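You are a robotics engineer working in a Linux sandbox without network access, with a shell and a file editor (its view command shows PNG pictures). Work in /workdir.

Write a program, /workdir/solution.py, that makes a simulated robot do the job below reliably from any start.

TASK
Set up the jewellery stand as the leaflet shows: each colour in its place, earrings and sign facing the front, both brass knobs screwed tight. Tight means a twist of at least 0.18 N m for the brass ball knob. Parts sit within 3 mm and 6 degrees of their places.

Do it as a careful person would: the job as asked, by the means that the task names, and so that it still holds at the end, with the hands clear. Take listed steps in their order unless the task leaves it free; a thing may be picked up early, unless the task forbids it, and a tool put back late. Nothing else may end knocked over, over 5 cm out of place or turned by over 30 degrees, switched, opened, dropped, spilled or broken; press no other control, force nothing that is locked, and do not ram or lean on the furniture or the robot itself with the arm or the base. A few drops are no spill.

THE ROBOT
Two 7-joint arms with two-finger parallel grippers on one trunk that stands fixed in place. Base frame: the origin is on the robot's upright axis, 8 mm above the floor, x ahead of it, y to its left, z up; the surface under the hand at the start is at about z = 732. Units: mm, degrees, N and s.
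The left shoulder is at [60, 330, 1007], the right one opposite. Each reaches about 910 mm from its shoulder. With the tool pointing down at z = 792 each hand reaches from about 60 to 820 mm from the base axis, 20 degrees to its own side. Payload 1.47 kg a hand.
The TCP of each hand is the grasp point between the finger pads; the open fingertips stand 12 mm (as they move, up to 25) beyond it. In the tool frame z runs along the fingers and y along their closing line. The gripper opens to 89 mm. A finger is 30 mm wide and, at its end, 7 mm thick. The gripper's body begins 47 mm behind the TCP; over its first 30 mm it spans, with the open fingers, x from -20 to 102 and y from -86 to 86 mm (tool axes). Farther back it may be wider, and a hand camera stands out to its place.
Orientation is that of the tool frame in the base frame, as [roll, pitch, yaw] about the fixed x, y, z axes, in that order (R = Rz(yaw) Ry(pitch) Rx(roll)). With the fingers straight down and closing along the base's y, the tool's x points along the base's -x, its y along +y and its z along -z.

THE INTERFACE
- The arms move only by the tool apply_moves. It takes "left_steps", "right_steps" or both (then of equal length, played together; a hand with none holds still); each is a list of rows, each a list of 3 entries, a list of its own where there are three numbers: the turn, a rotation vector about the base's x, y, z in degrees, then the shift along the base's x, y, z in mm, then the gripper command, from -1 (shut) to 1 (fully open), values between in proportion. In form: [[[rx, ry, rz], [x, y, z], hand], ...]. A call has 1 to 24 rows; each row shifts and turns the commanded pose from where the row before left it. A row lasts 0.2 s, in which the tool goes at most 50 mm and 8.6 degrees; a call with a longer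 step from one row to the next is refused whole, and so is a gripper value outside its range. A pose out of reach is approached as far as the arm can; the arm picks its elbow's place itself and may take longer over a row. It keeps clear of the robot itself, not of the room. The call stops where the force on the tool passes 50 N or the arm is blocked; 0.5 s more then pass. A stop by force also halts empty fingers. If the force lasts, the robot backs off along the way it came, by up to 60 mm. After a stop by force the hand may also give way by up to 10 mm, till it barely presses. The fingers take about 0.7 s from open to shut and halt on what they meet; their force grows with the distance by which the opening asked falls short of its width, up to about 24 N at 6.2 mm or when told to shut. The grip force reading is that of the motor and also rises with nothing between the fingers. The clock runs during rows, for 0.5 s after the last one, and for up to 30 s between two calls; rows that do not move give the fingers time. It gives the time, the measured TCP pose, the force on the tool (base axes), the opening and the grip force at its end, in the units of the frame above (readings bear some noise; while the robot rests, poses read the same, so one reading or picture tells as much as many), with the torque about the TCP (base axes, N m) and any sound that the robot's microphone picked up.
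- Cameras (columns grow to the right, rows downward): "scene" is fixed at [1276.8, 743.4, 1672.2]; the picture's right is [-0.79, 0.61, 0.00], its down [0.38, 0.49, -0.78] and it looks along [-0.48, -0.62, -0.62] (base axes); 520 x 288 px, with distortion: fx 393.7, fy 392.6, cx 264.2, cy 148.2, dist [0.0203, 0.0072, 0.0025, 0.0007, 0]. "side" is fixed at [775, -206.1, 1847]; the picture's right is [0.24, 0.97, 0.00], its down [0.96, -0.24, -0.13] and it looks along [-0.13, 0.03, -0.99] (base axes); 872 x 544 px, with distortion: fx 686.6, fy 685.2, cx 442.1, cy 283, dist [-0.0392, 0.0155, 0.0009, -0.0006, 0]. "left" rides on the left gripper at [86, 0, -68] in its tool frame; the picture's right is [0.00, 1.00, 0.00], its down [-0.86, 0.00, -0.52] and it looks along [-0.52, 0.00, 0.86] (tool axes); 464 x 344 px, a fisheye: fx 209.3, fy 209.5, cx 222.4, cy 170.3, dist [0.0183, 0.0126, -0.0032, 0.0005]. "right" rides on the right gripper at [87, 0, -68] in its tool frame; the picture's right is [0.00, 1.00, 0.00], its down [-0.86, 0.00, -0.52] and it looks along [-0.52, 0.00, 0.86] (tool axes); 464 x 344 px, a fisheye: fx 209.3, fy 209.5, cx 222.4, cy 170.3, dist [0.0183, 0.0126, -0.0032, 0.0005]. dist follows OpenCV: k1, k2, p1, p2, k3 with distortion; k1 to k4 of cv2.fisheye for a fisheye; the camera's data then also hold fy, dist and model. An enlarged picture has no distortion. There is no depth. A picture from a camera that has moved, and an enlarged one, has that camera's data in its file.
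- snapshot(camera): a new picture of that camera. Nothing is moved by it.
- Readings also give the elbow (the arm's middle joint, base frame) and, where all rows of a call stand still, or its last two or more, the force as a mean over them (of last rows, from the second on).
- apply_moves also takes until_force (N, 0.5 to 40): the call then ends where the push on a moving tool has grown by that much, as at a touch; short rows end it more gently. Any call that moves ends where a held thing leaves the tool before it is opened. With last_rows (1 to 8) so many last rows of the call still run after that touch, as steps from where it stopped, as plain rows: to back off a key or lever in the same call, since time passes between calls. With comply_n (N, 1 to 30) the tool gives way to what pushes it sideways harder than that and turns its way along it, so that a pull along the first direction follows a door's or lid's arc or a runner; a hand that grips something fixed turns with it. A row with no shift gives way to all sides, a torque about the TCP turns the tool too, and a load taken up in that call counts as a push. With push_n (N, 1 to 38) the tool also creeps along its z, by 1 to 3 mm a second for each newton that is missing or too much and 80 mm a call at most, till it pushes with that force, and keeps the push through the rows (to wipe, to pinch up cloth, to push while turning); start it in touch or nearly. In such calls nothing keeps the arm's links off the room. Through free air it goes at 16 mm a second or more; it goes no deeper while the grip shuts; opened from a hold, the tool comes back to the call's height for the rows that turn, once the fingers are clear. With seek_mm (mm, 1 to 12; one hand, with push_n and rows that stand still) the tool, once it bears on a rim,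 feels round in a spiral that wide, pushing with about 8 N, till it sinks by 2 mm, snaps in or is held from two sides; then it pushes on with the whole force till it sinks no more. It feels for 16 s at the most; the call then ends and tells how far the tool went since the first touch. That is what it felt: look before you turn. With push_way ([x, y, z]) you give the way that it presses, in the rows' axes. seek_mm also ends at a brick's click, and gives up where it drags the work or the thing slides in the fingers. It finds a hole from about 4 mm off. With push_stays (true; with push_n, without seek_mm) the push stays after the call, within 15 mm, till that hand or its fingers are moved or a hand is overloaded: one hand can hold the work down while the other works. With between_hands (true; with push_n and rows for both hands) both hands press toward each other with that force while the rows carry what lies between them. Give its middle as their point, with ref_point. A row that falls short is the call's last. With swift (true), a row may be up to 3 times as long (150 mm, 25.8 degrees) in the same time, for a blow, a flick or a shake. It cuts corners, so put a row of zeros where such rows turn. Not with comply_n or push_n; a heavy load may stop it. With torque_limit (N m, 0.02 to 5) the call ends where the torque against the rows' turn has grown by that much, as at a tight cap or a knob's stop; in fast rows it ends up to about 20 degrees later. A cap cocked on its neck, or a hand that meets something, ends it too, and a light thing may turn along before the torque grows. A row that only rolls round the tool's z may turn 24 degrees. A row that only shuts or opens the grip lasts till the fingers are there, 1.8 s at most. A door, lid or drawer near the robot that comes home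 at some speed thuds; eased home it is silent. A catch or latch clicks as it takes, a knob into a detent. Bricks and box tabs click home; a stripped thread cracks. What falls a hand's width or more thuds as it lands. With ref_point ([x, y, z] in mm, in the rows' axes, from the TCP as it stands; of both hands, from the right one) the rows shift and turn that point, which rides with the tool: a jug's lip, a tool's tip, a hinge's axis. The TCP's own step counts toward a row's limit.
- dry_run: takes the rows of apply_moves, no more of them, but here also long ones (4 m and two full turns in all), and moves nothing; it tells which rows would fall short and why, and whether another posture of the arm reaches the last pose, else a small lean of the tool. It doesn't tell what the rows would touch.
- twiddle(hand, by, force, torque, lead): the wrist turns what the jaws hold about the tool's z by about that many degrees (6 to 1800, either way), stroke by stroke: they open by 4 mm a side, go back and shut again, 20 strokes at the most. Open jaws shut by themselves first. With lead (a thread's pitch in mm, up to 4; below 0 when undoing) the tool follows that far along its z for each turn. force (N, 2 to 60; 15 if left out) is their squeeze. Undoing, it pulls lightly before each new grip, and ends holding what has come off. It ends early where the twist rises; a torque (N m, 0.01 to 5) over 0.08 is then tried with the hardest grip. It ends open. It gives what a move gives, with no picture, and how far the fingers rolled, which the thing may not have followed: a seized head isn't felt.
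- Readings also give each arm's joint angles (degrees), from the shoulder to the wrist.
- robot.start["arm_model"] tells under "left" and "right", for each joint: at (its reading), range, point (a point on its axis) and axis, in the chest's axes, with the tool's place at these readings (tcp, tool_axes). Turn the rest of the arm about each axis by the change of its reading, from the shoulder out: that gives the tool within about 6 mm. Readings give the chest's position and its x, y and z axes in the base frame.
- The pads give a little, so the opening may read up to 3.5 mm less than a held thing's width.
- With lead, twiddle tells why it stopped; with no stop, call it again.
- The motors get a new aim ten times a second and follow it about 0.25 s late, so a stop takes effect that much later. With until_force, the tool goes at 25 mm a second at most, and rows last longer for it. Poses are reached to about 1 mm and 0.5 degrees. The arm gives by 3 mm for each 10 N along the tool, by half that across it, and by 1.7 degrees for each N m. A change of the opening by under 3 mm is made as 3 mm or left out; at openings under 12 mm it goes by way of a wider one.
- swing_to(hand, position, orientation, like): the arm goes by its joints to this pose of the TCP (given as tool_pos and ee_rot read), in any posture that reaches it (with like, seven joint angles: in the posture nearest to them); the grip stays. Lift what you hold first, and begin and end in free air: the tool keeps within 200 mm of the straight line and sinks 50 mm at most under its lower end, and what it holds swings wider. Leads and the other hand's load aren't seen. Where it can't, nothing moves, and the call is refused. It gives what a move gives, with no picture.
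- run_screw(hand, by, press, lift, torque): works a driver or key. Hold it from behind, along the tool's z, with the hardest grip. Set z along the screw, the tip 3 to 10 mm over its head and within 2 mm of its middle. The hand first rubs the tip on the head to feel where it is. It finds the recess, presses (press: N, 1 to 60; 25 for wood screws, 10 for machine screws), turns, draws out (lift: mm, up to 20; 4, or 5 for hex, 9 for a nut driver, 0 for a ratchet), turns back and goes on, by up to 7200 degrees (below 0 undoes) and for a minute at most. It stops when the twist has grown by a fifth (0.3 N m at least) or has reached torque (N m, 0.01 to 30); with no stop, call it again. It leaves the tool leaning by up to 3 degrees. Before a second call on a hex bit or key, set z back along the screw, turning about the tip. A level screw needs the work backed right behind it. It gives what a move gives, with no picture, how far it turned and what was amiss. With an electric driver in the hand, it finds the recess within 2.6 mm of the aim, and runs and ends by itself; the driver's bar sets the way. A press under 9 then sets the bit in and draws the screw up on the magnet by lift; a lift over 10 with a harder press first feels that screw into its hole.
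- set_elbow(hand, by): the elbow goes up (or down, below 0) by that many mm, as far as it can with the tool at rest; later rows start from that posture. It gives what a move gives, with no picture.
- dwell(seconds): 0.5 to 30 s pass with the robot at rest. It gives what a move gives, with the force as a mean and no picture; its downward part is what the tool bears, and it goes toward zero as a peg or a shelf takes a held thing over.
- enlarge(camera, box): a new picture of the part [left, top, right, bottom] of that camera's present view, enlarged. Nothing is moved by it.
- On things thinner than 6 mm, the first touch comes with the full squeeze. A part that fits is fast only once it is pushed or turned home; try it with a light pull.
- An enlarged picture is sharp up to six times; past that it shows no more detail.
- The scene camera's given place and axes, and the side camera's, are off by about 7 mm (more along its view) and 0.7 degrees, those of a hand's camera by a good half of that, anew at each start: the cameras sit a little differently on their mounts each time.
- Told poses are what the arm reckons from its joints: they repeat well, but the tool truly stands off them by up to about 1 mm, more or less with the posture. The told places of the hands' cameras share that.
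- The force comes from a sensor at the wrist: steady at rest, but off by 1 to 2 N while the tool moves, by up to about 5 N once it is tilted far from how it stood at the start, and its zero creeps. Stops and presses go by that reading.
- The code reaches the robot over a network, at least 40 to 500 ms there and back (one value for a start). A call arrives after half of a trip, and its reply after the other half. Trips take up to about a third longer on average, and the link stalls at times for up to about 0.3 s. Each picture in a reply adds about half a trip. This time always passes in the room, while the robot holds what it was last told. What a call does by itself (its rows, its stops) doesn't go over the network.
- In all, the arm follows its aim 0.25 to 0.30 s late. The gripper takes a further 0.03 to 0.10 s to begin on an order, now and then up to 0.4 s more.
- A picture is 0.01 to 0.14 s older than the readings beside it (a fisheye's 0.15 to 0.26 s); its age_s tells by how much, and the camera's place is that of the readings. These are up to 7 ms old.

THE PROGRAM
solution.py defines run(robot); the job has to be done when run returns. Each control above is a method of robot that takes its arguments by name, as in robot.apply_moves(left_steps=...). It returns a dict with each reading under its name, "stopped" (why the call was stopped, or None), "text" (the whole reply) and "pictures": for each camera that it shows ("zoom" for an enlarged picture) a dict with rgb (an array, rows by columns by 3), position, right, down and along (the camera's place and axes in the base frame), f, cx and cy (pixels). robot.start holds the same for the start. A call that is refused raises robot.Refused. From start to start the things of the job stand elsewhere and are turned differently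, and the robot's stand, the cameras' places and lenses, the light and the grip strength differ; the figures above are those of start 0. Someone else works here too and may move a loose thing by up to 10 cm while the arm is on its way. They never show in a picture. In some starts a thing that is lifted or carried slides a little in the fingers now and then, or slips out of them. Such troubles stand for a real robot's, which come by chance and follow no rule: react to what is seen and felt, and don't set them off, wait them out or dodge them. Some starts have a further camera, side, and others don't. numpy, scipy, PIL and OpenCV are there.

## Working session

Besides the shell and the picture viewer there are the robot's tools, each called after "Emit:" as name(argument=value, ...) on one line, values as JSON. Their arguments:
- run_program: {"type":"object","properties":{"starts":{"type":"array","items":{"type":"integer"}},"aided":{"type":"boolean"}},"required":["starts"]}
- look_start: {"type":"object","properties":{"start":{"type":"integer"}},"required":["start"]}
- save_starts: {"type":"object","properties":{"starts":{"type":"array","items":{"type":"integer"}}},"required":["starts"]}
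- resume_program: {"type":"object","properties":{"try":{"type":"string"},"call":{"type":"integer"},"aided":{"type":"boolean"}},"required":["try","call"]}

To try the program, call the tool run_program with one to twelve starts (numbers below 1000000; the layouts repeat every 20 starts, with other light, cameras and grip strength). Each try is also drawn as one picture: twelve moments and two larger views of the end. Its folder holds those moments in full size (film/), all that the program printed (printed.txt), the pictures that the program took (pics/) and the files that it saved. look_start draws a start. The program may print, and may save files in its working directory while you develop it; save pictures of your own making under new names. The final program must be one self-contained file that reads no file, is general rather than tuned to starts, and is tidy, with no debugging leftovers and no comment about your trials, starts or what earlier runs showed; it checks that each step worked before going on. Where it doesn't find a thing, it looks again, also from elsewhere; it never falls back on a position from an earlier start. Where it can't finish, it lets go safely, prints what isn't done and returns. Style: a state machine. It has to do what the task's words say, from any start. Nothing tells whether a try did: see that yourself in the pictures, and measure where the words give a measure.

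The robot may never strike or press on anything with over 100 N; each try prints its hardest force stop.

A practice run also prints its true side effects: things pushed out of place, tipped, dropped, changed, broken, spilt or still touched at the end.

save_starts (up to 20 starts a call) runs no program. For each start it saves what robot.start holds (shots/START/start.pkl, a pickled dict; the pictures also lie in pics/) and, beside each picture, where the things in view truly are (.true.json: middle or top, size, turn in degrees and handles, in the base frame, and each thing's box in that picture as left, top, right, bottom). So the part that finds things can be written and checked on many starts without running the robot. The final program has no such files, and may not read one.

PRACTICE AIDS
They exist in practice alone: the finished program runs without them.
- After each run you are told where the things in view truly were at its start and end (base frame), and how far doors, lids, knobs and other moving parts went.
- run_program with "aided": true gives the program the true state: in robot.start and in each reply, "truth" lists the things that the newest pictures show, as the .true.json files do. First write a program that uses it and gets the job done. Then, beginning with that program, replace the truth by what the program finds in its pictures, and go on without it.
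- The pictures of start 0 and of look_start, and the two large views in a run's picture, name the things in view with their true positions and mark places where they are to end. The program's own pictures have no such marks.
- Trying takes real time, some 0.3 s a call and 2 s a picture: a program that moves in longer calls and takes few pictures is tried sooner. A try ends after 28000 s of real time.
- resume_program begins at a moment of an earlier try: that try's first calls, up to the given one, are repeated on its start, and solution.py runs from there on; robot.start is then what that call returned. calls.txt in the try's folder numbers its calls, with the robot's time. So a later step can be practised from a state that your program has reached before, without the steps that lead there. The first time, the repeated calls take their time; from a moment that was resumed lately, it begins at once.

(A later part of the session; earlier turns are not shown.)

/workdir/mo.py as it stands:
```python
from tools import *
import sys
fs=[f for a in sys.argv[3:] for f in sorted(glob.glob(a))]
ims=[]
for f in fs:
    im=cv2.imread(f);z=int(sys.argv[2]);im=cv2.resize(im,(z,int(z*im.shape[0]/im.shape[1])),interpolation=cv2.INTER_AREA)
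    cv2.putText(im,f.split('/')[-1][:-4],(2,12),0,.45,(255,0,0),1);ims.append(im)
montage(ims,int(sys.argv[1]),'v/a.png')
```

Emit:
run_program(starts=[78,82,83,94,85,86], aided=true)

```text
start 78: the program ran to its end; ended at 1646 s after 729 calls; force stops 0; side effects: none; picture: runs/047_start78/film.png
truly, at the start (base frame, mm): cream display plinth middle [694.0, -108.0, 756.0], turned 86.0 degrees; square brass post middle [578.0, -561.0, 803.0], turned 86.0 degrees; square brass post middle [582.0, -501.0, 803.0], turned 86.0 degrees; walnut bridge middle [715.0, -456.0, 774.0], turned 86.0 degrees; grey ring cone middle [586.0, -278.0, 771.0], turned 94.0 degrees; wide gold ring middle [687.0, 175.0, 764.0], turned 86.0 degrees; pink earring card middle [635.0, 315.0, 781.0], turned 86.0 degrees; green brooch pad middle [764.0, 217.0, 772.0], turned 86.0 degrees; grey ring cone middle [591.0, -387.0, 778.0], turned 86.0 degrees; wide red ring middle [691.0, 227.0, 764.0], turned 86.0 degrees; blue earring card middle [621.0, 140.0, 781.0], turned 86.0 degrees; purple brooch pad middle [771.0, 302.0, 772.0], turned 86.0 degrees; grey ring cone middle [529.0, -566.0, 771.0], turned -164.0 degrees; wide teal ring middle [683.0, 123.0, 764.0], turned 86.0 degrees; yellow earring card middle [628.0, 227.0, 781.0], turned 86.0 degrees; orange brooch pad middle [758.0, 132.0, 772.0], turned 86.0 degrees
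truly, at the end (base frame, mm): cream display plinth middle [694.0, -108.0, 756.0], turned 86.0 degrees; square brass post middle [637.0, 18.0, 809.0], turned 84.0 degrees; square brass post middle [618.0, -225.0, 809.0], turned 83.0 degrees; walnut bridge middle [628.0, -102.0, 846.0], turned 86.0 degrees; grey ring cone middle [628.0, -102.0, 870.0], turned -151.0 degrees; wide gold ring middle [623.0, -165.0, 867.0], turned 70.0 degrees; pink earring card middle [688.0, -184.0, 787.0], turned 86.0 degrees; green brooch pad middle [745.0, -223.0, 774.0], turned 85.0 degrees; grey ring cone middle [633.0, -40.0, 870.0], turned 128.0 degrees; wide red ring middle [629.0, -103.0, 867.0], turned 62.0 degrees; blue earring card middle [694.0, -108.0, 787.0], turned 86.0 degrees; purple brooch pad middle [751.0, -153.0, 774.0], turned 86.0 degrees; grey ring cone middle [623.0, -164.0, 870.0], turned -148.0 degrees; wide teal ring middle [633.0, -41.0, 867.0], turned 72.0 degrees; yellow earring card middle [699.0, -34.0, 787.0], turned 86.0 degrees; orange brooch pad middle [755.0, -83.0, 774.0], turned 86.0 degrees
/workdir/runs/047_start78
knob 2: tightened with 0.31 N m
knob 1: tightened with 0.31 N m
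The stand is set up.
tilts ca1 ca2
real 1591 s, cpu 249 s, 355 MB

start 82: the program ran to its end; ended at 2729 s after 1128 calls; force stops 0; side effects: none; picture: runs/047_start82/film.png
truly, at the start (base frame, mm): cream display plinth middle [735.0, -105.0, 748.0], turned 88.0 degrees; square brass post middle [639.0, -593.0, 795.0], turned 76.0 degrees; square brass post middle [653.0, -535.0, 795.0], turned 76.0 degrees; walnut bridge middle [791.0, -512.0, 766.0], turned 76.0 degrees; grey ring cone middle [591.0, -394.0, 747.0], turned -139.0 degrees; wide gold ring middle [719.0, 178.0, 757.0], turned 88.0 degrees; pink earring card middle [662.0, 317.0, 773.0], turned 88.0 degrees; green brooch pad middle [795.0, 223.0, 764.0], turned 88.0 degrees; grey ring cone middle [583.0, -494.0, 763.0], turned 179.0 degrees; wide red ring middle [707.0, 219.0, 757.0], turned 91.0 degrees; blue earring card middle [654.0, 141.0, 773.0], turned 88.0 degrees; purple brooch pad middle [798.0, 308.0, 764.0], turned 88.0 degrees; grey ring cone middle [651.0, -296.0, 763.0], turned 12.0 degrees; wide teal ring middle [698.0, 115.0, 757.0], turned 131.0 degrees; yellow earring card middle [658.0, 229.0, 773.0], turned 88.0 degrees; orange brooch pad middle [791.0, 138.0, 764.0], turned 88.0 degrees
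truly, at the end (base frame, mm): cream display plinth middle [735.0, -104.0, 748.0], turned 88.0 degrees; square brass post middle [663.0, -223.0, 801.0], turned 85.0 degrees; square brass post middle [674.0, 20.0, 801.0], turned 86.0 degrees; walnut bridge middle [669.0, -102.0, 838.0], turned 88.0 degrees; grey ring cone middle [667.0, -164.0, 862.0], turned -129.0 degrees; wide gold ring middle [667.0, -164.0, 860.0], turned 111.0 degrees; pink earring card middle [732.0, -180.0, 779.0], turned 88.0 degrees; green brooch pad middle [790.0, -217.0, 766.0], turned 178.0 degrees; grey ring cone middle [669.0, -102.0, 862.0], turned -143.0 degrees; wide red ring middle [669.0, -102.0, 860.0], turned 48.0 degrees; blue earring card middle [734.0, -104.0, 779.0], turned 88.0 degrees; purple brooch pad middle [793.0, -147.0, 766.0], turned 177.0 degrees; grey ring cone middle [671.0, -40.0, 862.0], turned -1.0 degrees; wide teal ring middle [671.0, -41.0, 860.0], turned 113.0 degrees; yellow earring card middle [738.0, -29.0, 779.0], turned 88.0 degrees; orange brooch pad middle [795.0, -77.0, 766.0], turned 177.0 degrees
/workdir/runs/047_start82
clearing away the gold knob: the gold knob is no longer where it was
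knob 2: tightened with 0.27 N m
knob 1: tightened with 0.30 N m
card 1: no grip takes the pink card to its place for now
ring 1: no grip takes the gold ring to its place for now
ring 1: no grip takes the gold ring to its place for now
The stand is set up.
tilts ca1 ca1
real 2446 s, cpu 417 s, 414 MB

start 83: the program ran to its end; ended at 2021 s after 903 calls; force stops 0; side effects: none; picture: runs/047_start83/film.png
truly, at the start (base frame, mm): cream display plinth middle [702.0, 24.0, 758.0], turned 104.0 degrees; square brass post middle [772.0, -417.0, 804.0], turned 104.0 degrees; square brass post middle [758.0, -359.0, 804.0], turned 104.0 degrees; walnut bridge middle [870.0, -274.0, 776.0], turned 104.0 degrees; grey ring cone middle [660.0, -327.0, 756.0], turned -65.0 degrees; wide gold ring middle [633.0, 319.0, 766.0], turned 102.0 degrees; pink earring card middle [543.0, 438.0, 783.0], turned 102.0 degrees; green brooch pad middle [695.0, 381.0, 773.0], turned 102.0 degrees; grey ring cone middle [725.0, -444.0, 772.0], turned 143.0 degrees; wide red ring middle [636.0, 379.0, 766.0], turned 154.0 degrees; blue earring card middle [580.0, 266.0, 783.0], turned 102.0 degrees; purple brooch pad middle [709.0, 449.0, 773.0], turned -137.0 degrees; grey ring cone middle [717.0, -193.0, 779.0], turned 104.0 degrees; wide teal ring middle [644.0, 268.0, 766.0], turned 102.0 degrees; yellow earring card middle [561.0, 352.0, 783.0], turned 102.0 degrees; orange brooch pad middle [713.0, 298.0, 773.0], turned 102.0 degrees
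truly, at the end (base frame, mm): cream display plinth middle [702.0, 24.0, 758.0], turned 104.0 degrees; square brass post middle [610.0, 127.0, 810.0], turned 101.0 degrees; square brass post middle [667.0, -110.0, 810.0], turned 101.0 degrees; walnut bridge middle [639.0, 10.0, 848.0], turned 104.0 degrees; grey ring cone middle [654.0, -51.0, 871.0], turned 168.0 degrees; wide gold ring middle [655.0, -51.0, 869.0], turned 74.0 degrees; pink earring card middle [720.0, -49.0, 789.0], turned 104.0 degrees; green brooch pad middle [787.0, -69.0, 775.0], turned 103.0 degrees; grey ring cone middle [640.0, 10.0, 871.0], turned 164.0 degrees; wide red ring middle [640.0, 10.0, 869.0], turned 114.0 degrees; blue earring card middle [703.0, 24.0, 788.0], turned 104.0 degrees; purple brooch pad middle [770.0, -1.0, 775.0], turned -167.0 degrees; grey ring cone middle [625.0, 70.0, 871.0], turned 119.0 degrees; wide teal ring middle [626.0, 69.0, 869.0], turned 77.0 degrees; yellow earring card middle [685.0, 97.0, 789.0], turned 104.0 degrees; orange brooch pad middle [754.0, 67.0, 775.0], turned 104.0 degrees
/workdir/runs/047_start83
knob 2: tightened with 0.30 N m
knob 1: tightened with 0.32 N m
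The stand is set up.
tilts ca2 ca1
real 1891 s, cpu 299 s, 357 MB

start 94: the program ran to its end; ended at 1413 s after 582 calls; force stops 0; side effects: none; picture: runs/047_start94/film.png
truly, at the start (base frame, mm): cream display plinth middle [699.0, 192.0, 759.0], turned 103.0 degrees; square brass post middle [787.0, -254.0, 805.0], turned 106.0 degrees; square brass post middle [771.0, -197.0, 805.0], turned 106.0 degrees; walnut bridge middle [880.0, -109.0, 777.0], turned 106.0 degrees; grey ring cone middle [649.0, -49.0, 757.0], turned 101.0 degrees; wide gold ring middle [678.0, 473.0, 767.0], turned 100.0 degrees; pink earring card middle [593.0, 596.0, 784.0], turned 100.0 degrees; green brooch pad middle [743.0, 532.0, 774.0], turned 100.0 degrees; grey ring cone middle [697.0, -281.0, 773.0], turned 17.0 degrees; wide red ring middle [669.0, 524.0, 767.0], turned 100.0 degrees; blue earring card middle [622.0, 423.0, 784.0], turned 100.0 degrees; purple brooch pad middle [721.0, 581.0, 774.0], turned -171.0 degrees; grey ring cone middle [640.0, -135.0, 773.0], turned -38.0 degrees; wide teal ring middle [686.0, 421.0, 767.0], turned 100.0 degrees; yellow earring card middle [608.0, 509.0, 784.0], turned 100.0 degrees; orange brooch pad middle [757.0, 448.0, 774.0], turned 100.0 degrees
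truly, at the end (base frame, mm): cream display plinth middle [699.0, 192.0, 759.0], turned 103.0 degrees; square brass post middle [607.0, 297.0, 811.0], turned 103.0 degrees; square brass post middle [661.0, 59.0, 811.0], turned 103.0 degrees; walnut bridge middle [751.0, -150.0, 769.0], turned 113.0 degrees; grey ring cone middle [535.0, -128.0, 757.0], turned 41.0 degrees; wide gold ring middle [678.0, 473.0, 767.0], turned 100.0 degrees; pink earring card middle [593.0, 596.0, 784.0], turned 100.0 degrees; green brooch pad middle [743.0, 532.0, 774.0], turned 100.0 degrees; grey ring cone middle [697.0, -281.0, 773.0], turned 17.0 degrees; wide red ring middle [669.0, 524.0, 767.0], turned 100.0 degrees; blue earring card middle [622.0, 423.0, 784.0], turned 100.0 degrees; purple brooch pad middle [721.0, 581.0, 774.0], turned -171.0 degrees; grey ring cone middle [640.0, -135.0, 773.0], turned -38.0 degrees; wide teal ring middle [686.0, 421.0, 767.0], turned 100.0 degrees; yellow earring card middle [608.0, 509.0, 784.0], turned 100.0 degrees; orange brooch pad middle [757.0, 448.0, 774.0], turned 100.0 degrees
/workdir/runs/047_start94
bridge 1: the walnut bridge is taking many moves
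bridge 1: the fingers have met something on their way down
bridge 1: the fingers have met something on their way down
bridge 1: the walnut bridge is taking many moves
bridge 1: the fingers have met something on their way down
bridge 1: the fingers have met something on their way down
bridge 1: the fingers have met something on their way down
bridge 1: the fingers have met something on their way down
bridge 1: the walnut bridge is taking many moves
bridge 1: the fingers have met something on their way down
bridge 1: the fingers have met something on their way down
bridge 1: the fingers have met something on their way down
bridge 1: the fingers have met something on their way down
bridge 1: the walnut bridge is taking many moves
bridge 1: the fingers have met something on their way down
Not done: bridge 1, knob 2, knob 1, cone 3, cone 2, cone 1, ring 1, ring 2, ring 3, card 1, card 2, card 3, pad 1, pad 2, pad 3, sign 1
tilts co106 ca1 ca1 ca1
real 1423 s, cpu 450 s, 401 MB

start 85: the program ran to its end; ended at 2201 s after 862 calls; force stops 0; side effects: none; picture: runs/047_start85/film.png
truly, at the start (base frame, mm): cream display plinth middle [654.0, -16.0, 757.0], turned 82.0 degrees; square brass post middle [595.0, -472.0, 803.0], turned 90.0 degrees; square brass post middle [595.0, -412.0, 803.0], turned 90.0 degrees; walnut bridge middle [724.0, -357.0, 775.0], turned 90.0 degrees; grey ring cone middle [612.0, -563.0, 755.0], turned 178.0 degrees; wide gold ring middle [671.0, 277.0, 765.0], turned 86.0 degrees; pink earring card middle [619.0, 418.0, 782.0], turned 86.0 degrees; green brooch pad middle [744.0, 339.0, 772.0], turned -176.0 degrees; grey ring cone middle [510.0, -449.0, 755.0], turned -103.0 degrees; wide red ring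 middle [675.0, 329.0, 765.0], turned 86.0 degrees; blue earring card middle [606.0, 242.0, 782.0], turned 86.0 degrees; purple brooch pad middle [756.0, 404.0, 772.0], turned 86.0 degrees; grey ring cone middle [523.0, -262.0, 771.0], turned 42.0 degrees; wide teal ring middle [667.0, 225.0, 765.0], turned 86.0 degrees; yellow earring card middle [613.0, 330.0, 782.0], turned 86.0 degrees; orange brooch pad middle [742.0, 235.0, 772.0], turned 86.0 degrees
truly, at the end (base frame, mm): cream display plinth middle [654.0, -15.0, 757.0], turned 82.0 degrees; square brass post middle [605.0, 114.0, 809.0], turned 170.0 degrees; square brass post middle [572.0, -128.0, 809.0], turned 80.0 degrees; walnut bridge middle [589.0, -7.0, 847.0], turned 82.0 degrees; grey ring cone middle [590.0, -7.0, 870.0], turned 92.0 degrees; wide gold ring middle [581.0, -69.0, 868.0], turned 37.0 degrees; pink earring card middle [644.0, -90.0, 788.0], turned 82.0 degrees; green brooch pad middle [699.0, -132.0, 774.0], turned 172.0 degrees; grey ring cone middle [581.0, -69.0, 870.0], turned -97.0 degrees; wide red ring middle [591.0, -8.0, 868.0], turned 46.0 degrees; blue earring card middle [655.0, -16.0, 788.0], turned 82.0 degrees; purple brooch pad middle [708.0, -63.0, 774.0], turned 83.0 degrees; grey ring cone middle [598.0, 55.0, 870.0], turned 74.0 degrees; wide teal ring middle [598.0, 55.0, 868.0], turned 59.0 degrees; yellow earring card middle [664.0, 58.0, 788.0], turned 82.0 degrees; orange brooch pad middle [717.0, 7.0, 774.0], turned 83.0 degrees
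/workdir/runs/047_start85
knob 2: tightened with 0.34 N m
knob 1: the gold knob is no longer where it was
knob 1: tightened with 0.36 N m
The stand is set up.
tilts ca1 ca1
real 1981 s, cpu 280 s, 408 MB

start 86: the program ran to its end; ended at 2900 s after 1177 calls; force stops 0; side effects: none; picture: runs/047_start86/film.png
truly, at the start (base frame, mm): cream display plinth middle [744.0, 31.0, 755.0], turned 99.0 degrees; square brass post middle [735.0, -466.0, 801.0], turned 98.0 degrees; square brass post middle [726.0, -407.0, 801.0], turned 98.0 degrees; walnut bridge middle [846.0, -334.0, 773.0], turned 98.0 degrees; grey ring cone middle [637.0, -392.0, 753.0], turned -61.0 degrees; wide gold ring middle [670.0, 305.0, 763.0], turned 99.0 degrees; pink earring card middle [586.0, 429.0, 780.0], turned 99.0 degrees; green brooch pad middle [735.0, 364.0, 770.0], turned 99.0 degrees; grey ring cone middle [699.0, -155.0, 753.0], turned 62.0 degrees; wide red ring middle [662.0, 356.0, 763.0], turned 99.0 degrees; blue earring card middle [615.0, 255.0, 780.0], turned 99.0 degrees; purple brooch pad middle [758.0, 436.0, 770.0], turned 16.0 degrees; grey ring cone middle [610.0, -274.0, 753.0], turned -83.0 degrees; wide teal ring middle [674.0, 207.0, 754.0], turned 37.0 degrees; yellow earring card middle [600.0, 342.0, 780.0], turned 99.0 degrees; orange brooch pad middle [749.0, 280.0, 770.0], turned 99.0 degrees
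truly, at the end (base frame, mm): cream display plinth middle [744.0, 31.0, 755.0], turned 99.0 degrees; square brass post middle [658.0, 141.0, 807.0], turned 98.0 degrees; square brass post middle [698.0, -101.0, 807.0], turned 98.0 degrees; walnut bridge middle [678.0, 21.0, 845.0], turned 100.0 degrees; grey ring cone middle [689.0, -40.0, 868.0], turned 140.0 degrees; wide gold ring middle [689.0, -40.0, 866.0], turned 33.0 degrees; pink earring card middle [754.0, -43.0, 786.0], turned 99.0 degrees; green brooch pad middle [821.0, -68.0, 772.0], turned 100.0 degrees; grey ring cone middle [668.0, 82.0, 868.0], turned -78.0 degrees; wide red ring middle [679.0, 21.0, 866.0], turned 121.0 degrees; blue earring card middle [744.0, 31.0, 786.0], turned 99.0 degrees; purple brooch pad middle [809.0, 1.0, 772.0], turned -81.0 degrees; grey ring cone middle [679.0, 20.0, 868.0], turned -155.0 degrees; wide teal ring middle [669.0, 83.0, 866.0], turned 114.0 degrees; yellow earring card middle [731.0, 105.0, 786.0], turned -81.0 degrees; orange brooch pad middle [798.0, 70.0, 772.0], turned 99.0 degrees
/workdir/runs/047_start86
post 2: the gold post has slipped out of the fingers
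knob 2: tightened with 0.29 N m
knob 1: tightened with 0.28 N m
ring 2: the red ring has slipped out of the fingers
card 2: the blue card has slipped out of the fingers
card 2: the blue card has slipped out of the fingers
card 3: the yellow card has slipped out of the fingers
pad 2: the purple pad has slipped out of the fingers
pad 2: the purple pad is taking many moves
card 1: no hand has room to straighten the pink card
card 1: no hand has room to straighten the pink card
The stand is set up.
tilts ca2 ca180
real 2673 s, cpu 545 s, 514 MB
```

```bash
cd /workdir && grep -n "bridge" runs/047_start94/log.txt | head -60 | cut -c1-220
```

```text
24:121 locate_bridge0 walnut bridge [ 879.4 -109.1  776.1] tilt 0 [-0.4  0.   0. ] 1s
25:121 plan_bridge0 1s
32:150 locate_bridge0 walnut bridge [ 879.6 -109.1  776.1] tilt 0 [ 0.2 -0.   0. ] 1s
33:150 plan_bridge0 right cost 3.0 DRAG [ 781.5 -136.8  762.5] lean 40/40 tilt 0 60 60 1s
35:158 drag_bridge0 0s
36:167 locate_bridge0 walnut bridge [ 844.7 -119.   774.2] tilt 16 [64.9 18.2  6. ] 6s
37:167 plan_bridge0 right cost 3.0 PULL [ 748.2 -146.8  768.4] lean 36/36 tilt 16 60 60 1s
38:174 pull_bridge0 0s
39:186 locate_bridge0 walnut bridge [ 832.6 -123.3  768.7] tilt 0 [84.4 23.5 -5.7] 6s
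40:186 plan_bridge0 right cost 2.2 PULL [ 757.5 -144.2  762.6] lean 32/32 tilt 0 60 60 1s
42:192 pull_bridge0 0s
43:197 locate_bridge0 walnut bridge [ 775.6 -139.7  768.2] tilt 0 [18.1  4.5 -0.4] 3s
44:197 plan_bridge0 SETBACK the walnut bridge is taking many moves
45:197 recover_bridge0 0s
46:201 locate_bridge0 walnut bridge [ 775.3 -140.   768.6] tilt 1 [-0.4 -0.3  0.5] 3s
47:201 plan_bridge0 right cost 0.8 PULL [ 747.5 -151.6  762.6] lean 16/16 tilt 1 60 60 1s
48:207 pull_bridge0 0s
49:212 locate_bridge0 walnut bridge [ 750.8 -150.8  768.4] tilt 0 [ 3.3  0.7 -0.2] 3s
50:212 plan_bridge0 1s
57:243 locate_bridge0 walnut bridge [ 750.5 -150.6  768.5] tilt 1 [-0.5  0.2  0.1] 3s
58:243 plan_bridge0 left cost 11.1 GRASP goal lean 47/47 tilt 0 58 58 0s
60:251 grasp_bridge0 SETBACK the fingers have met something on their way down
61:251 recover_bridge0 0s
62:259 locate_bridge0 walnut bridge [ 750.7 -150.8  768.5] tilt 1 [-0.1 -0.6  0. ] 3s
63:259 plan_bridge0 left cost 15.1 GRASP goal lean 47/47 tilt 0 58 58 0s
65:266 grasp_bridge0 SETBACK the fingers have met something on their way down
66:266 recover_bridge0 0s
67:274 locate_bridge0 walnut bridge [ 750.6 -150.8  768.5] tilt 1 [-0.2 -0.5 -0. ] 3s
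68:274 plan_bridge0 SETBACK the walnut bridge is taking many moves
69:274 recover_bridge0 0s
70:326 survey_bridge0 746.1559055482286 [697.8 191.8 758.2] [-4.3 -2.9  1.6 -0.1 -0.2 -0.1  0.4  0.  -0.5] [-0.9  1.9 -2.8 -0.5  0.  -0.1 -0.4  0.   0.5] 78s
71:334 locate_bridge0 walnut bridge [ 750.4 -150.9  768.8] tilt 1 [-0.1 -0.4  0. ] 4s
72:334 plan_bridge0 left cost 19.0 GRASP goal lean 47/47 tilt 0 58 58 0s
74:342 grasp_bridge0 SETBACK the fingers have met something on their way down
75:342 recover_bridge0 0s
76:350 locate_bridge0 walnut bridge [ 750.8 -150.6  768.3] tilt 0 [ 0.  -0.5 -0.5] 3s
77:350 plan_bridge0 left cost 23.1 GRASP goal lean 47/47 tilt 0 58 58 0s
79:357 grasp_bridge0 SETBACK the fingers have met something on their way down
80:357 recover_bridge0 0s
81:365 locate_bridge0 walnut bridge [ 750.7 -150.7  768.8] tilt 1 [-0.5 -0.7  0.5] 3s
82:365 plan_bridge0 left cost 27.0 GRASP goal lean 47/47 tilt 0 58 58 0s
84:372 grasp_bridge0 SETBACK the fingers have met something on their way down
85:372 recover_bridge0 0s
86:380 locate_bridge0 walnut bridge [ 750.6 -150.8  768.5] tilt 1 [-0.3 -0.7 -0.4] 3s
87:380 plan_bridge0 left cost 31.1 GRASP goal lean 47/47 tilt 0 58 58 0s
89:387 grasp_bridge0 SETBACK the fingers have met something on their way down
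90:387 recover_bridge0 0s
91:440 survey_bridge0 746.0758420703979 [698.  191.8 758.1] [-4.6 -2.9  1.8 -0.1 -0.1 -0.1  0.2 -0.1 -0.3] [-0.8  1.9 -2.8 -0.5  0.  -0.1 -0.1  0.1  0.3] 78s
92:448 locate_bridge0 walnut bridge [ 750.4 -150.7  768.8] tilt 1 [ 0.3  0.1 -0.7] 3s
93:448 plan_bridge0 SETBACK the walnut bridge is taking many moves
94:448 recover_bridge0 0s
95:452 locate_bridge0 walnut bridge [ 750.4 -150.7  768.8] tilt 1 [0. 0. 0.] 3s
96:452 plan_bridge0 left cost 35.0 GRASP goal lean 47/47 tilt 0 58 58 0s
98:460 grasp_bridge0 SETBACK the fingers have met something on their way down
99:460 recover_bridge0 0s
100:468 locate_bridge0 walnut bridge [ 750.8 -150.6  769.3] tilt 1 [ 0.2 -0.4  0.5] 4s
101:468 plan_bridge0 left cost 38.9 GRASP goal lean 47/47 tilt 0 58 58 0s
103:475 grasp_bridge0 SETBACK the fingers have met something on their way down
104:475 recover_bridge0 0s
105:483 locate_bridge0 walnut bridge [ 750.6 -150.7  768.8] tilt 1 [-0.2 -0.6 -0.5] 3s
```

```bash
cd /workdir && grep -n "FORCED\|survey" runs/047_start8[56]/log.txt | cut -c1-400; awk '/card2/{f=1} f' runs/047_start86/log.txt | head -90 | cut -c1-200
```

```text
runs/047_start85/log.txt:1:48 survey_post0 744.1700628415914 [653.9 -16.2 756.2] [ 2.5  1.   2.2 -0.1  0.5 -0.2  0.2 -0.7  0.1] [-3.2  1.1  3.3  0.4  0.4 -0.2 -0.2  0.7 -0.2] 85s
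runs/047_start85/log.txt:154:FORCED SURVEY
runs/047_start85/log.txt:155:634 survey_pad0 744.0245585628435 [654.2 -16.2 756. ] [ 2.6  0.9  2.1 -0.1  0.5 -0.2  0.1 -0.6  0.2] [-3.   1.3  3.2  0.4  0.4 -0.2 -0.1  0.6 -0.3] 26s
runs/047_start86/log.txt:1:48 survey_post0 742.9152619477721 [743.8  31.1 754.9] [ 0.2  1.4  0.6 -0.6 -0.4 -0.3  0.1 -0.5 -0.3] [-1.6 -4.8  6.7 -0.4 -0.4 -0.3 -0.1  0.5  0.3] 91s
runs/047_start86/log.txt:2:FORCED SURVEY
runs/047_start86/log.txt:3:99 survey_ringX 742.7080782188757 [743.5  31.3 754.7] [ 0.3  1.4  0.6 -0.6 -0.5 -0.3  0.3 -0.5 -0.5] [-1.8 -4.9  6.8 -0.4 -0.4 -0.4 -0.3  0.5  0.5] 78s
778 locate_card2 yellow card [600.6 341.1 779.6] tilt 1 [ 0.3 -0.8  0. ] 2s
778 plan_card2 left cost 2.3 GRASP goal lean 7/7 tilt 0 18 18 1s
786 grasp_card2 2.4 24.6 [ 0.3  0.7 -1. ] 0s
   call 787 apply_moves stopped in row 7 (left hand): the held thing left the tool; the commanded pose is now the measured one []
787 carry_card2 SETBACK the yellow card has slipped out of the fingers
787 recover_card2 0s
796 locate_card2 yellow card [694.5 277.8 763.6] tilt 90 [25.2 75.3  8.6] 12s
796 plan_card2 left cost 49.4 GRASP [581.1 427.3 747.7] lean 49/41 tilt 0 66 66 4s
803 grasp_card2 49.9 27.6 [0.6 1.2 0.9] 0s
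   regrip False [ 0.   0.4  0.6 -0.3  0.2 -0.6] sup 0.76
   press [ -0.4   0.9 -13.7] [0.6 1.  0.7]
   press [ 0.  -0.5 -1.4] [1.3 1.9 4.6]
810 seat_card2 RELEASE [-0.6 -0.1  0.5 -0.3 -0.5  0. ] [1.3 1.9 4.6] 0s
821 locate_card2 yellow card [587.5 428.3 779.2] tilt 6 [-2.7 -0.4  0. ] 3s
821 plan_card2 left cost 3.8 GRASP goal lean 8/7 tilt 0 18 18 2s
829 grasp_card2 2.4 24.2 [ 0.4  0.7 -1.2] 0s
   regrip False [-0.2 -0.2  0.1  0.5 -0.2  0.1] sup 0.70
   press [  0.9  -0.2 -15.5] [0.1 1.8 5.8]
834 seat_card2 RELEASE [ 1.2 -0.  -0.2  0.1 -0.2  0.1] [0.1 1.8 5.8] 0s
   fit find_in yellow card 0.81 [-0.5  2.6 -1.7  1.6  1.8  0. ]
837 verify_card2 True [ 0.8  1.6 -1.8] [1.9 1.5 0. ] lean 1.7 [('pink', 1), ('blue', 6), ('yell', 178)] 1s
845 locate_pad0 green pad [734.8 363.9 769.5] tilt 0 [-2.   0.5 -1.3] 4s
845 plan_pad0 left cost 0.2 GRASP [487.3 353.4 742.7] lean 0/0 tilt 0 56 56 6s
852 grasp_pad0 40.0 28.3 [ 0.1  0.8 -1.2] 0s
   regrip False [-0.3 -0.  -0.4  0.1 -0.2 -0.5] sup 0.73
856 set_down_pad0 0s
863 locate_pad0 green pad [488.4 354.  755. ] tilt 4 [1.  1.4 1.5] 4s
863 plan_pad0 right cost 9.2 GRASP [ 598.5 -317.5  742.7] lean 50/49 tilt 0 56 56 2s
874 grasp_pad0 40.5 28.0 [ 0.2 -0.2 -0.6] 0s
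   regrip False [ 0.1  0.4 -0.2 -2.5 -2.4 -1.7] sup 0.86
   call 880 apply_moves stopped in row 7 (right hand): the force on the tool changed by as much as was asked; the commanded pose now lies on the row's line, as far along as the tool got []
880 set_down_pad0 0s
891 locate_pad0 green pad [ 598.7 -317.1  753.5] tilt 0 [0.2 0.4 0. ] 4s
891 plan_pad0 right cost 5.9 GRASP goal lean 25/25 tilt 0 56 56 0s
899 grasp_pad0 40.0 28.1 [ 0.1 -0.2 -0.8] 0s
   regrip False [ 0.2 -0.3 -0.7  0.2  0.1  0.1] sup 0.82
   press [-0.1 -0.1 -5.8] [0.6 0.3 5.4]
904 seat_pad0 RELEASE [-0.2 -0.2  1.5  0.2 -0.   0.1] [0.6 0.3 5.4] 0s
   fit find_in green pad 1.03 [ 0.3  0.1  1.3 -0.3 -0.8  0.3]
907 verify_pad0 True [0.1 0.1 1.3] [-0.4 -0.8  0.3] lean 0.0 [('pink', 6), ('blue', 6), ('yell', 179)] 0s
914 locate_pad1 purple pad [757.8 434.5 769.5] tilt 0 [-2.2 -0.1  0. ] 4s
914 plan_pad1 left cost 0.9 GRASP [488.2 354.4 742.7] lean 7/7 tilt 0 56 56 6s
921 grasp_pad1 40.0 28.3 [ 0.   0.9 -0.9] 0s
   regrip False [ 0.1 -0.2 -0.8  0.4 -1.1 -0.2] sup 0.74
925 set_down_pad1 0s
932 locate_pad1 purple pad [487.8 354.  753.5] tilt 0 [-0.4 -0.4  0. ] 4s
932 plan_pad1 right cost 9.0 GRASP [ 598.1 -316.6  742.7] lean 43/43 tilt 0 56 56 2s
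942 grasp_pad1 40.0 28.0 [ 0.2 -0.1 -0.7] 0s
   call 944 apply_moves stopped in row 13 (right hand): the held thing left the tool; the commanded pose is now the measured one ['heard: thud']
944 carry_pad1 SETBACK the purple pad has slipped out of the fingers
944 recover_pad1 0s
961 locate_pad1 purple pad [ 535.5 -388.5  753.6] tilt 179 [-62.6 -72.6  21.6] 9s
961 plan_pad1 right cost 9.6 GRASP [ 612.8 -406.3  762.6] lean 37/53 tilt 90 56 56 25s
968 grasp_pad1 40.0 28.1 [ 0.4  0.  -0.7] 0s
   regrip False [ 0.7  0.4 -2.  -0.2 -2.4  0.1] sup 0.69
   call 973 apply_moves stopped in row 7 (right hand): the force on the tool changed by as much as was asked; the commanded pose now lies on the row's line, as far along as the tool got []
973 set_down_pad1 0s
984 locate_pad1 purple pad [ 610.6 -394.8  763.1] tilt 92 [-0.4  0.8  0.9] 4s
984 plan_pad1 right cost 8.3 GRASP [ 767.9 -288.8  758.7] lean 27/25 tilt 40 56 56 5s
992 grasp_pad1 40.0 28.1 [ 0.7 -0.2 -0.7] 0s
   regrip False [-1.4 -0.7  1.1 -0.1  2.1 -0.2] sup 0.88
996 set_down_pad1 0s
1003 locate_pad1 purple pad [ 768.4 -288.7  769.5] tilt 0 [-0.1 -0.3  0. ] 4s
1003 plan_pad1 SETBACK the purple pad is taking many moves
1003 recover_pad1 0s
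1007 locate_pad1 purple pad [ 768.5 -288.8  769.5] tilt 0 [ 0.2 -0.1  0. ] 4s
1007 plan_pad1 right cost 7.8 GRASP goal lean 25/25 tilt 0 56 56 0s
1017 grasp_pad1 40.0 28.1 [ 0.4 -0.2 -1. ] 0s
   regrip False [ 0.4 -0.4 -0.6  0.1  0.1 -0.1] sup 0.84
   press [-1.6 -0.3 -6.1] [-1.8 -0.5  6. ]
1022 seat_pad1 RELEASE [-1.5 -0.6  1.2  0.1 -0.4 -0. ] [-1.8 -0.5  6. ] 0s
   fit find_in purple pad 1.07 [-0.7 -0.4  1.2 -0.5 -0.9  0. ]
1025 verify_pad1 True [-0.9 -0.1  1.2] [-0.7 -0.8  0. ] lean -3.4 [('pink', 6), ('blue', 6), ('yell', 180)] 0s
1033 locate_pad2 orange pad [749.5 279.7 769.5] tilt 0 [-1.8  0.6  0. ] 4s
1033 plan_pad2 left cost 3.0 GRASP goal lean 19/19 tilt 0 56 56 0s
1043 grasp_pad2 40.0 27.4 [-0.3  1.  -0.5] 0s
   regrip False [ 0.4 -0.5 -0.1 -0.3  0.1 -0.3] sup 0.87
   press [ 0.2 -0.1 -7.1] [1.4 0.7 5. ]
1048 seat_pad2 RELEASE [ 0.5 -0.4  0.6 -0.3 -0.1 -0.2] [1.4 0.7 5. ] 0s
   fit find_in orange pad 1.05 [ 0.5 -1.1  1.  -0.5 -0.9 -0.2]
1051 verify_pad2 True [ 0.1 -1.   1. ] [-0.6 -0.8 -0.2] lean -0.1 [('pink', 6), ('blue', 6), ('yell', 180)] 0s
1056 locate_sign0 black sign [645.2 434.5 773.7] tilt 1 [-1.2 -0.2  0. ] 2s
1056 plan_sign0 left cost 1.9 GRASP goal lean 13/13 tilt 0 74 74 0s
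1063 grasp_sign0 58.1 28.1 [-0.3  1.2 -0.7] 0s
   regrip False [ 0.3 -0.3  0.4  0.4  0.   0.3] sup 0.73
   press [  0.4  -0.2 -15.4] [1.1 0.6 5.3]
1068 seat_sign0 RELEASE [ 0.4  0.1 -0.2  0.   0.  -0.1] [1.1 0.6 5.3] 0s
   fit find_in black sign 0.72 [-1.1  0.3 -1.4 -0.5  2.7 -0. ]
1071 verify_sign0 True [ 0.2  0.4 -1.4] [-0.   2.7 -0. ] lean 1.9 [('pink', 6), ('blue', 6), ('yell', 180)] 0s
   fit find_in walnut bridge 0.64 [-0.1  0.5 -0.8 -0.8  0.9  0.6]
```

```bash
cd /workdir && ls runs/047_start94/o02[4-5]* runs/047_start86/o07[89]* runs/047_start86/o08[0-3]*; sed -n 50,61p runs/047_start94/log.txt | cut -c1-250; python3 mo.py 3 500 'runs/047_start94/o02[4-5]*'; cp v/a.png v/b.png; python3 mo.py 4 420 'runs/047_start86/o077[89]*' 'runs/047_start86/o079*' 'runs/047_start86/o08[0-3]*'
```

```text
runs/047_start86/o0782_approach_card2.png
runs/047_start86/o0790_locate_card2.png
runs/047_start86/o0792_locate_card2.png
runs/047_start86/o0794_locate_card2.png
runs/047_start86/o0796_locate_card2.png
runs/047_start86/o0799_approach_card2.png
runs/047_start86/o0806_align_card2.png
runs/047_start86/o0807_align_card2.png
runs/047_start86/o0819_locate_card2.png
runs/047_start86/o0821_locate_card2.png
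runs/047_start86/o0825_approach_card2.png
runs/047_start86/o0831_align_card2.png
runs/047_start86/o0832_align_card2.png
runs/047_start86/o0837_verify_card2.png
runs/047_start94/o0241_locate_bridge0.png
runs/047_start94/o0243_locate_bridge0.png
runs/047_start94/o0250_approach_bridge0.png
runs/047_start94/o0257_locate_bridge0.png
runs/047_start94/o0259_locate_bridge0.png
212 plan_bridge0 1s
216 locate_coneX grey cone [648.3 -49.5 756.3] tilt 106 [-0.  -0.1  0.1] 3s
216 plan_coneX right cost 8.8 GRASP [ 574.  -164.3  746.1] lean 27/43 tilt 36 41 41 8s
223 grasp_coneX 24.7 20.4 [-0.2  0.4 -0.3] 0s
   regrip False [ 0.4 -0.3  0.1  0.1 -0.1  0.5] sup 0.64
228 set_down_coneX 0s
239 locate_coneX grey cone [ 534.6 -128.4  756.2] tilt 106 [-23.8  15.5  17.6] 5s
243 locate_bridge0 walnut bridge [ 750.5 -150.6  768.5] tilt 1 [-0.5  0.2  0.1] 3s
243 plan_bridge0 left cost 11.1 GRASP goal lean 47/47 tilt 0 58 58 0s
   call 251 apply_moves stopped in row 8 (left hand): the arm was blocked (forearm on something outside); the commanded pose is now the measured one []
251 grasp_bridge0 SETBACK the fingers have met something on their way down
251 recover_bridge0 0s
```

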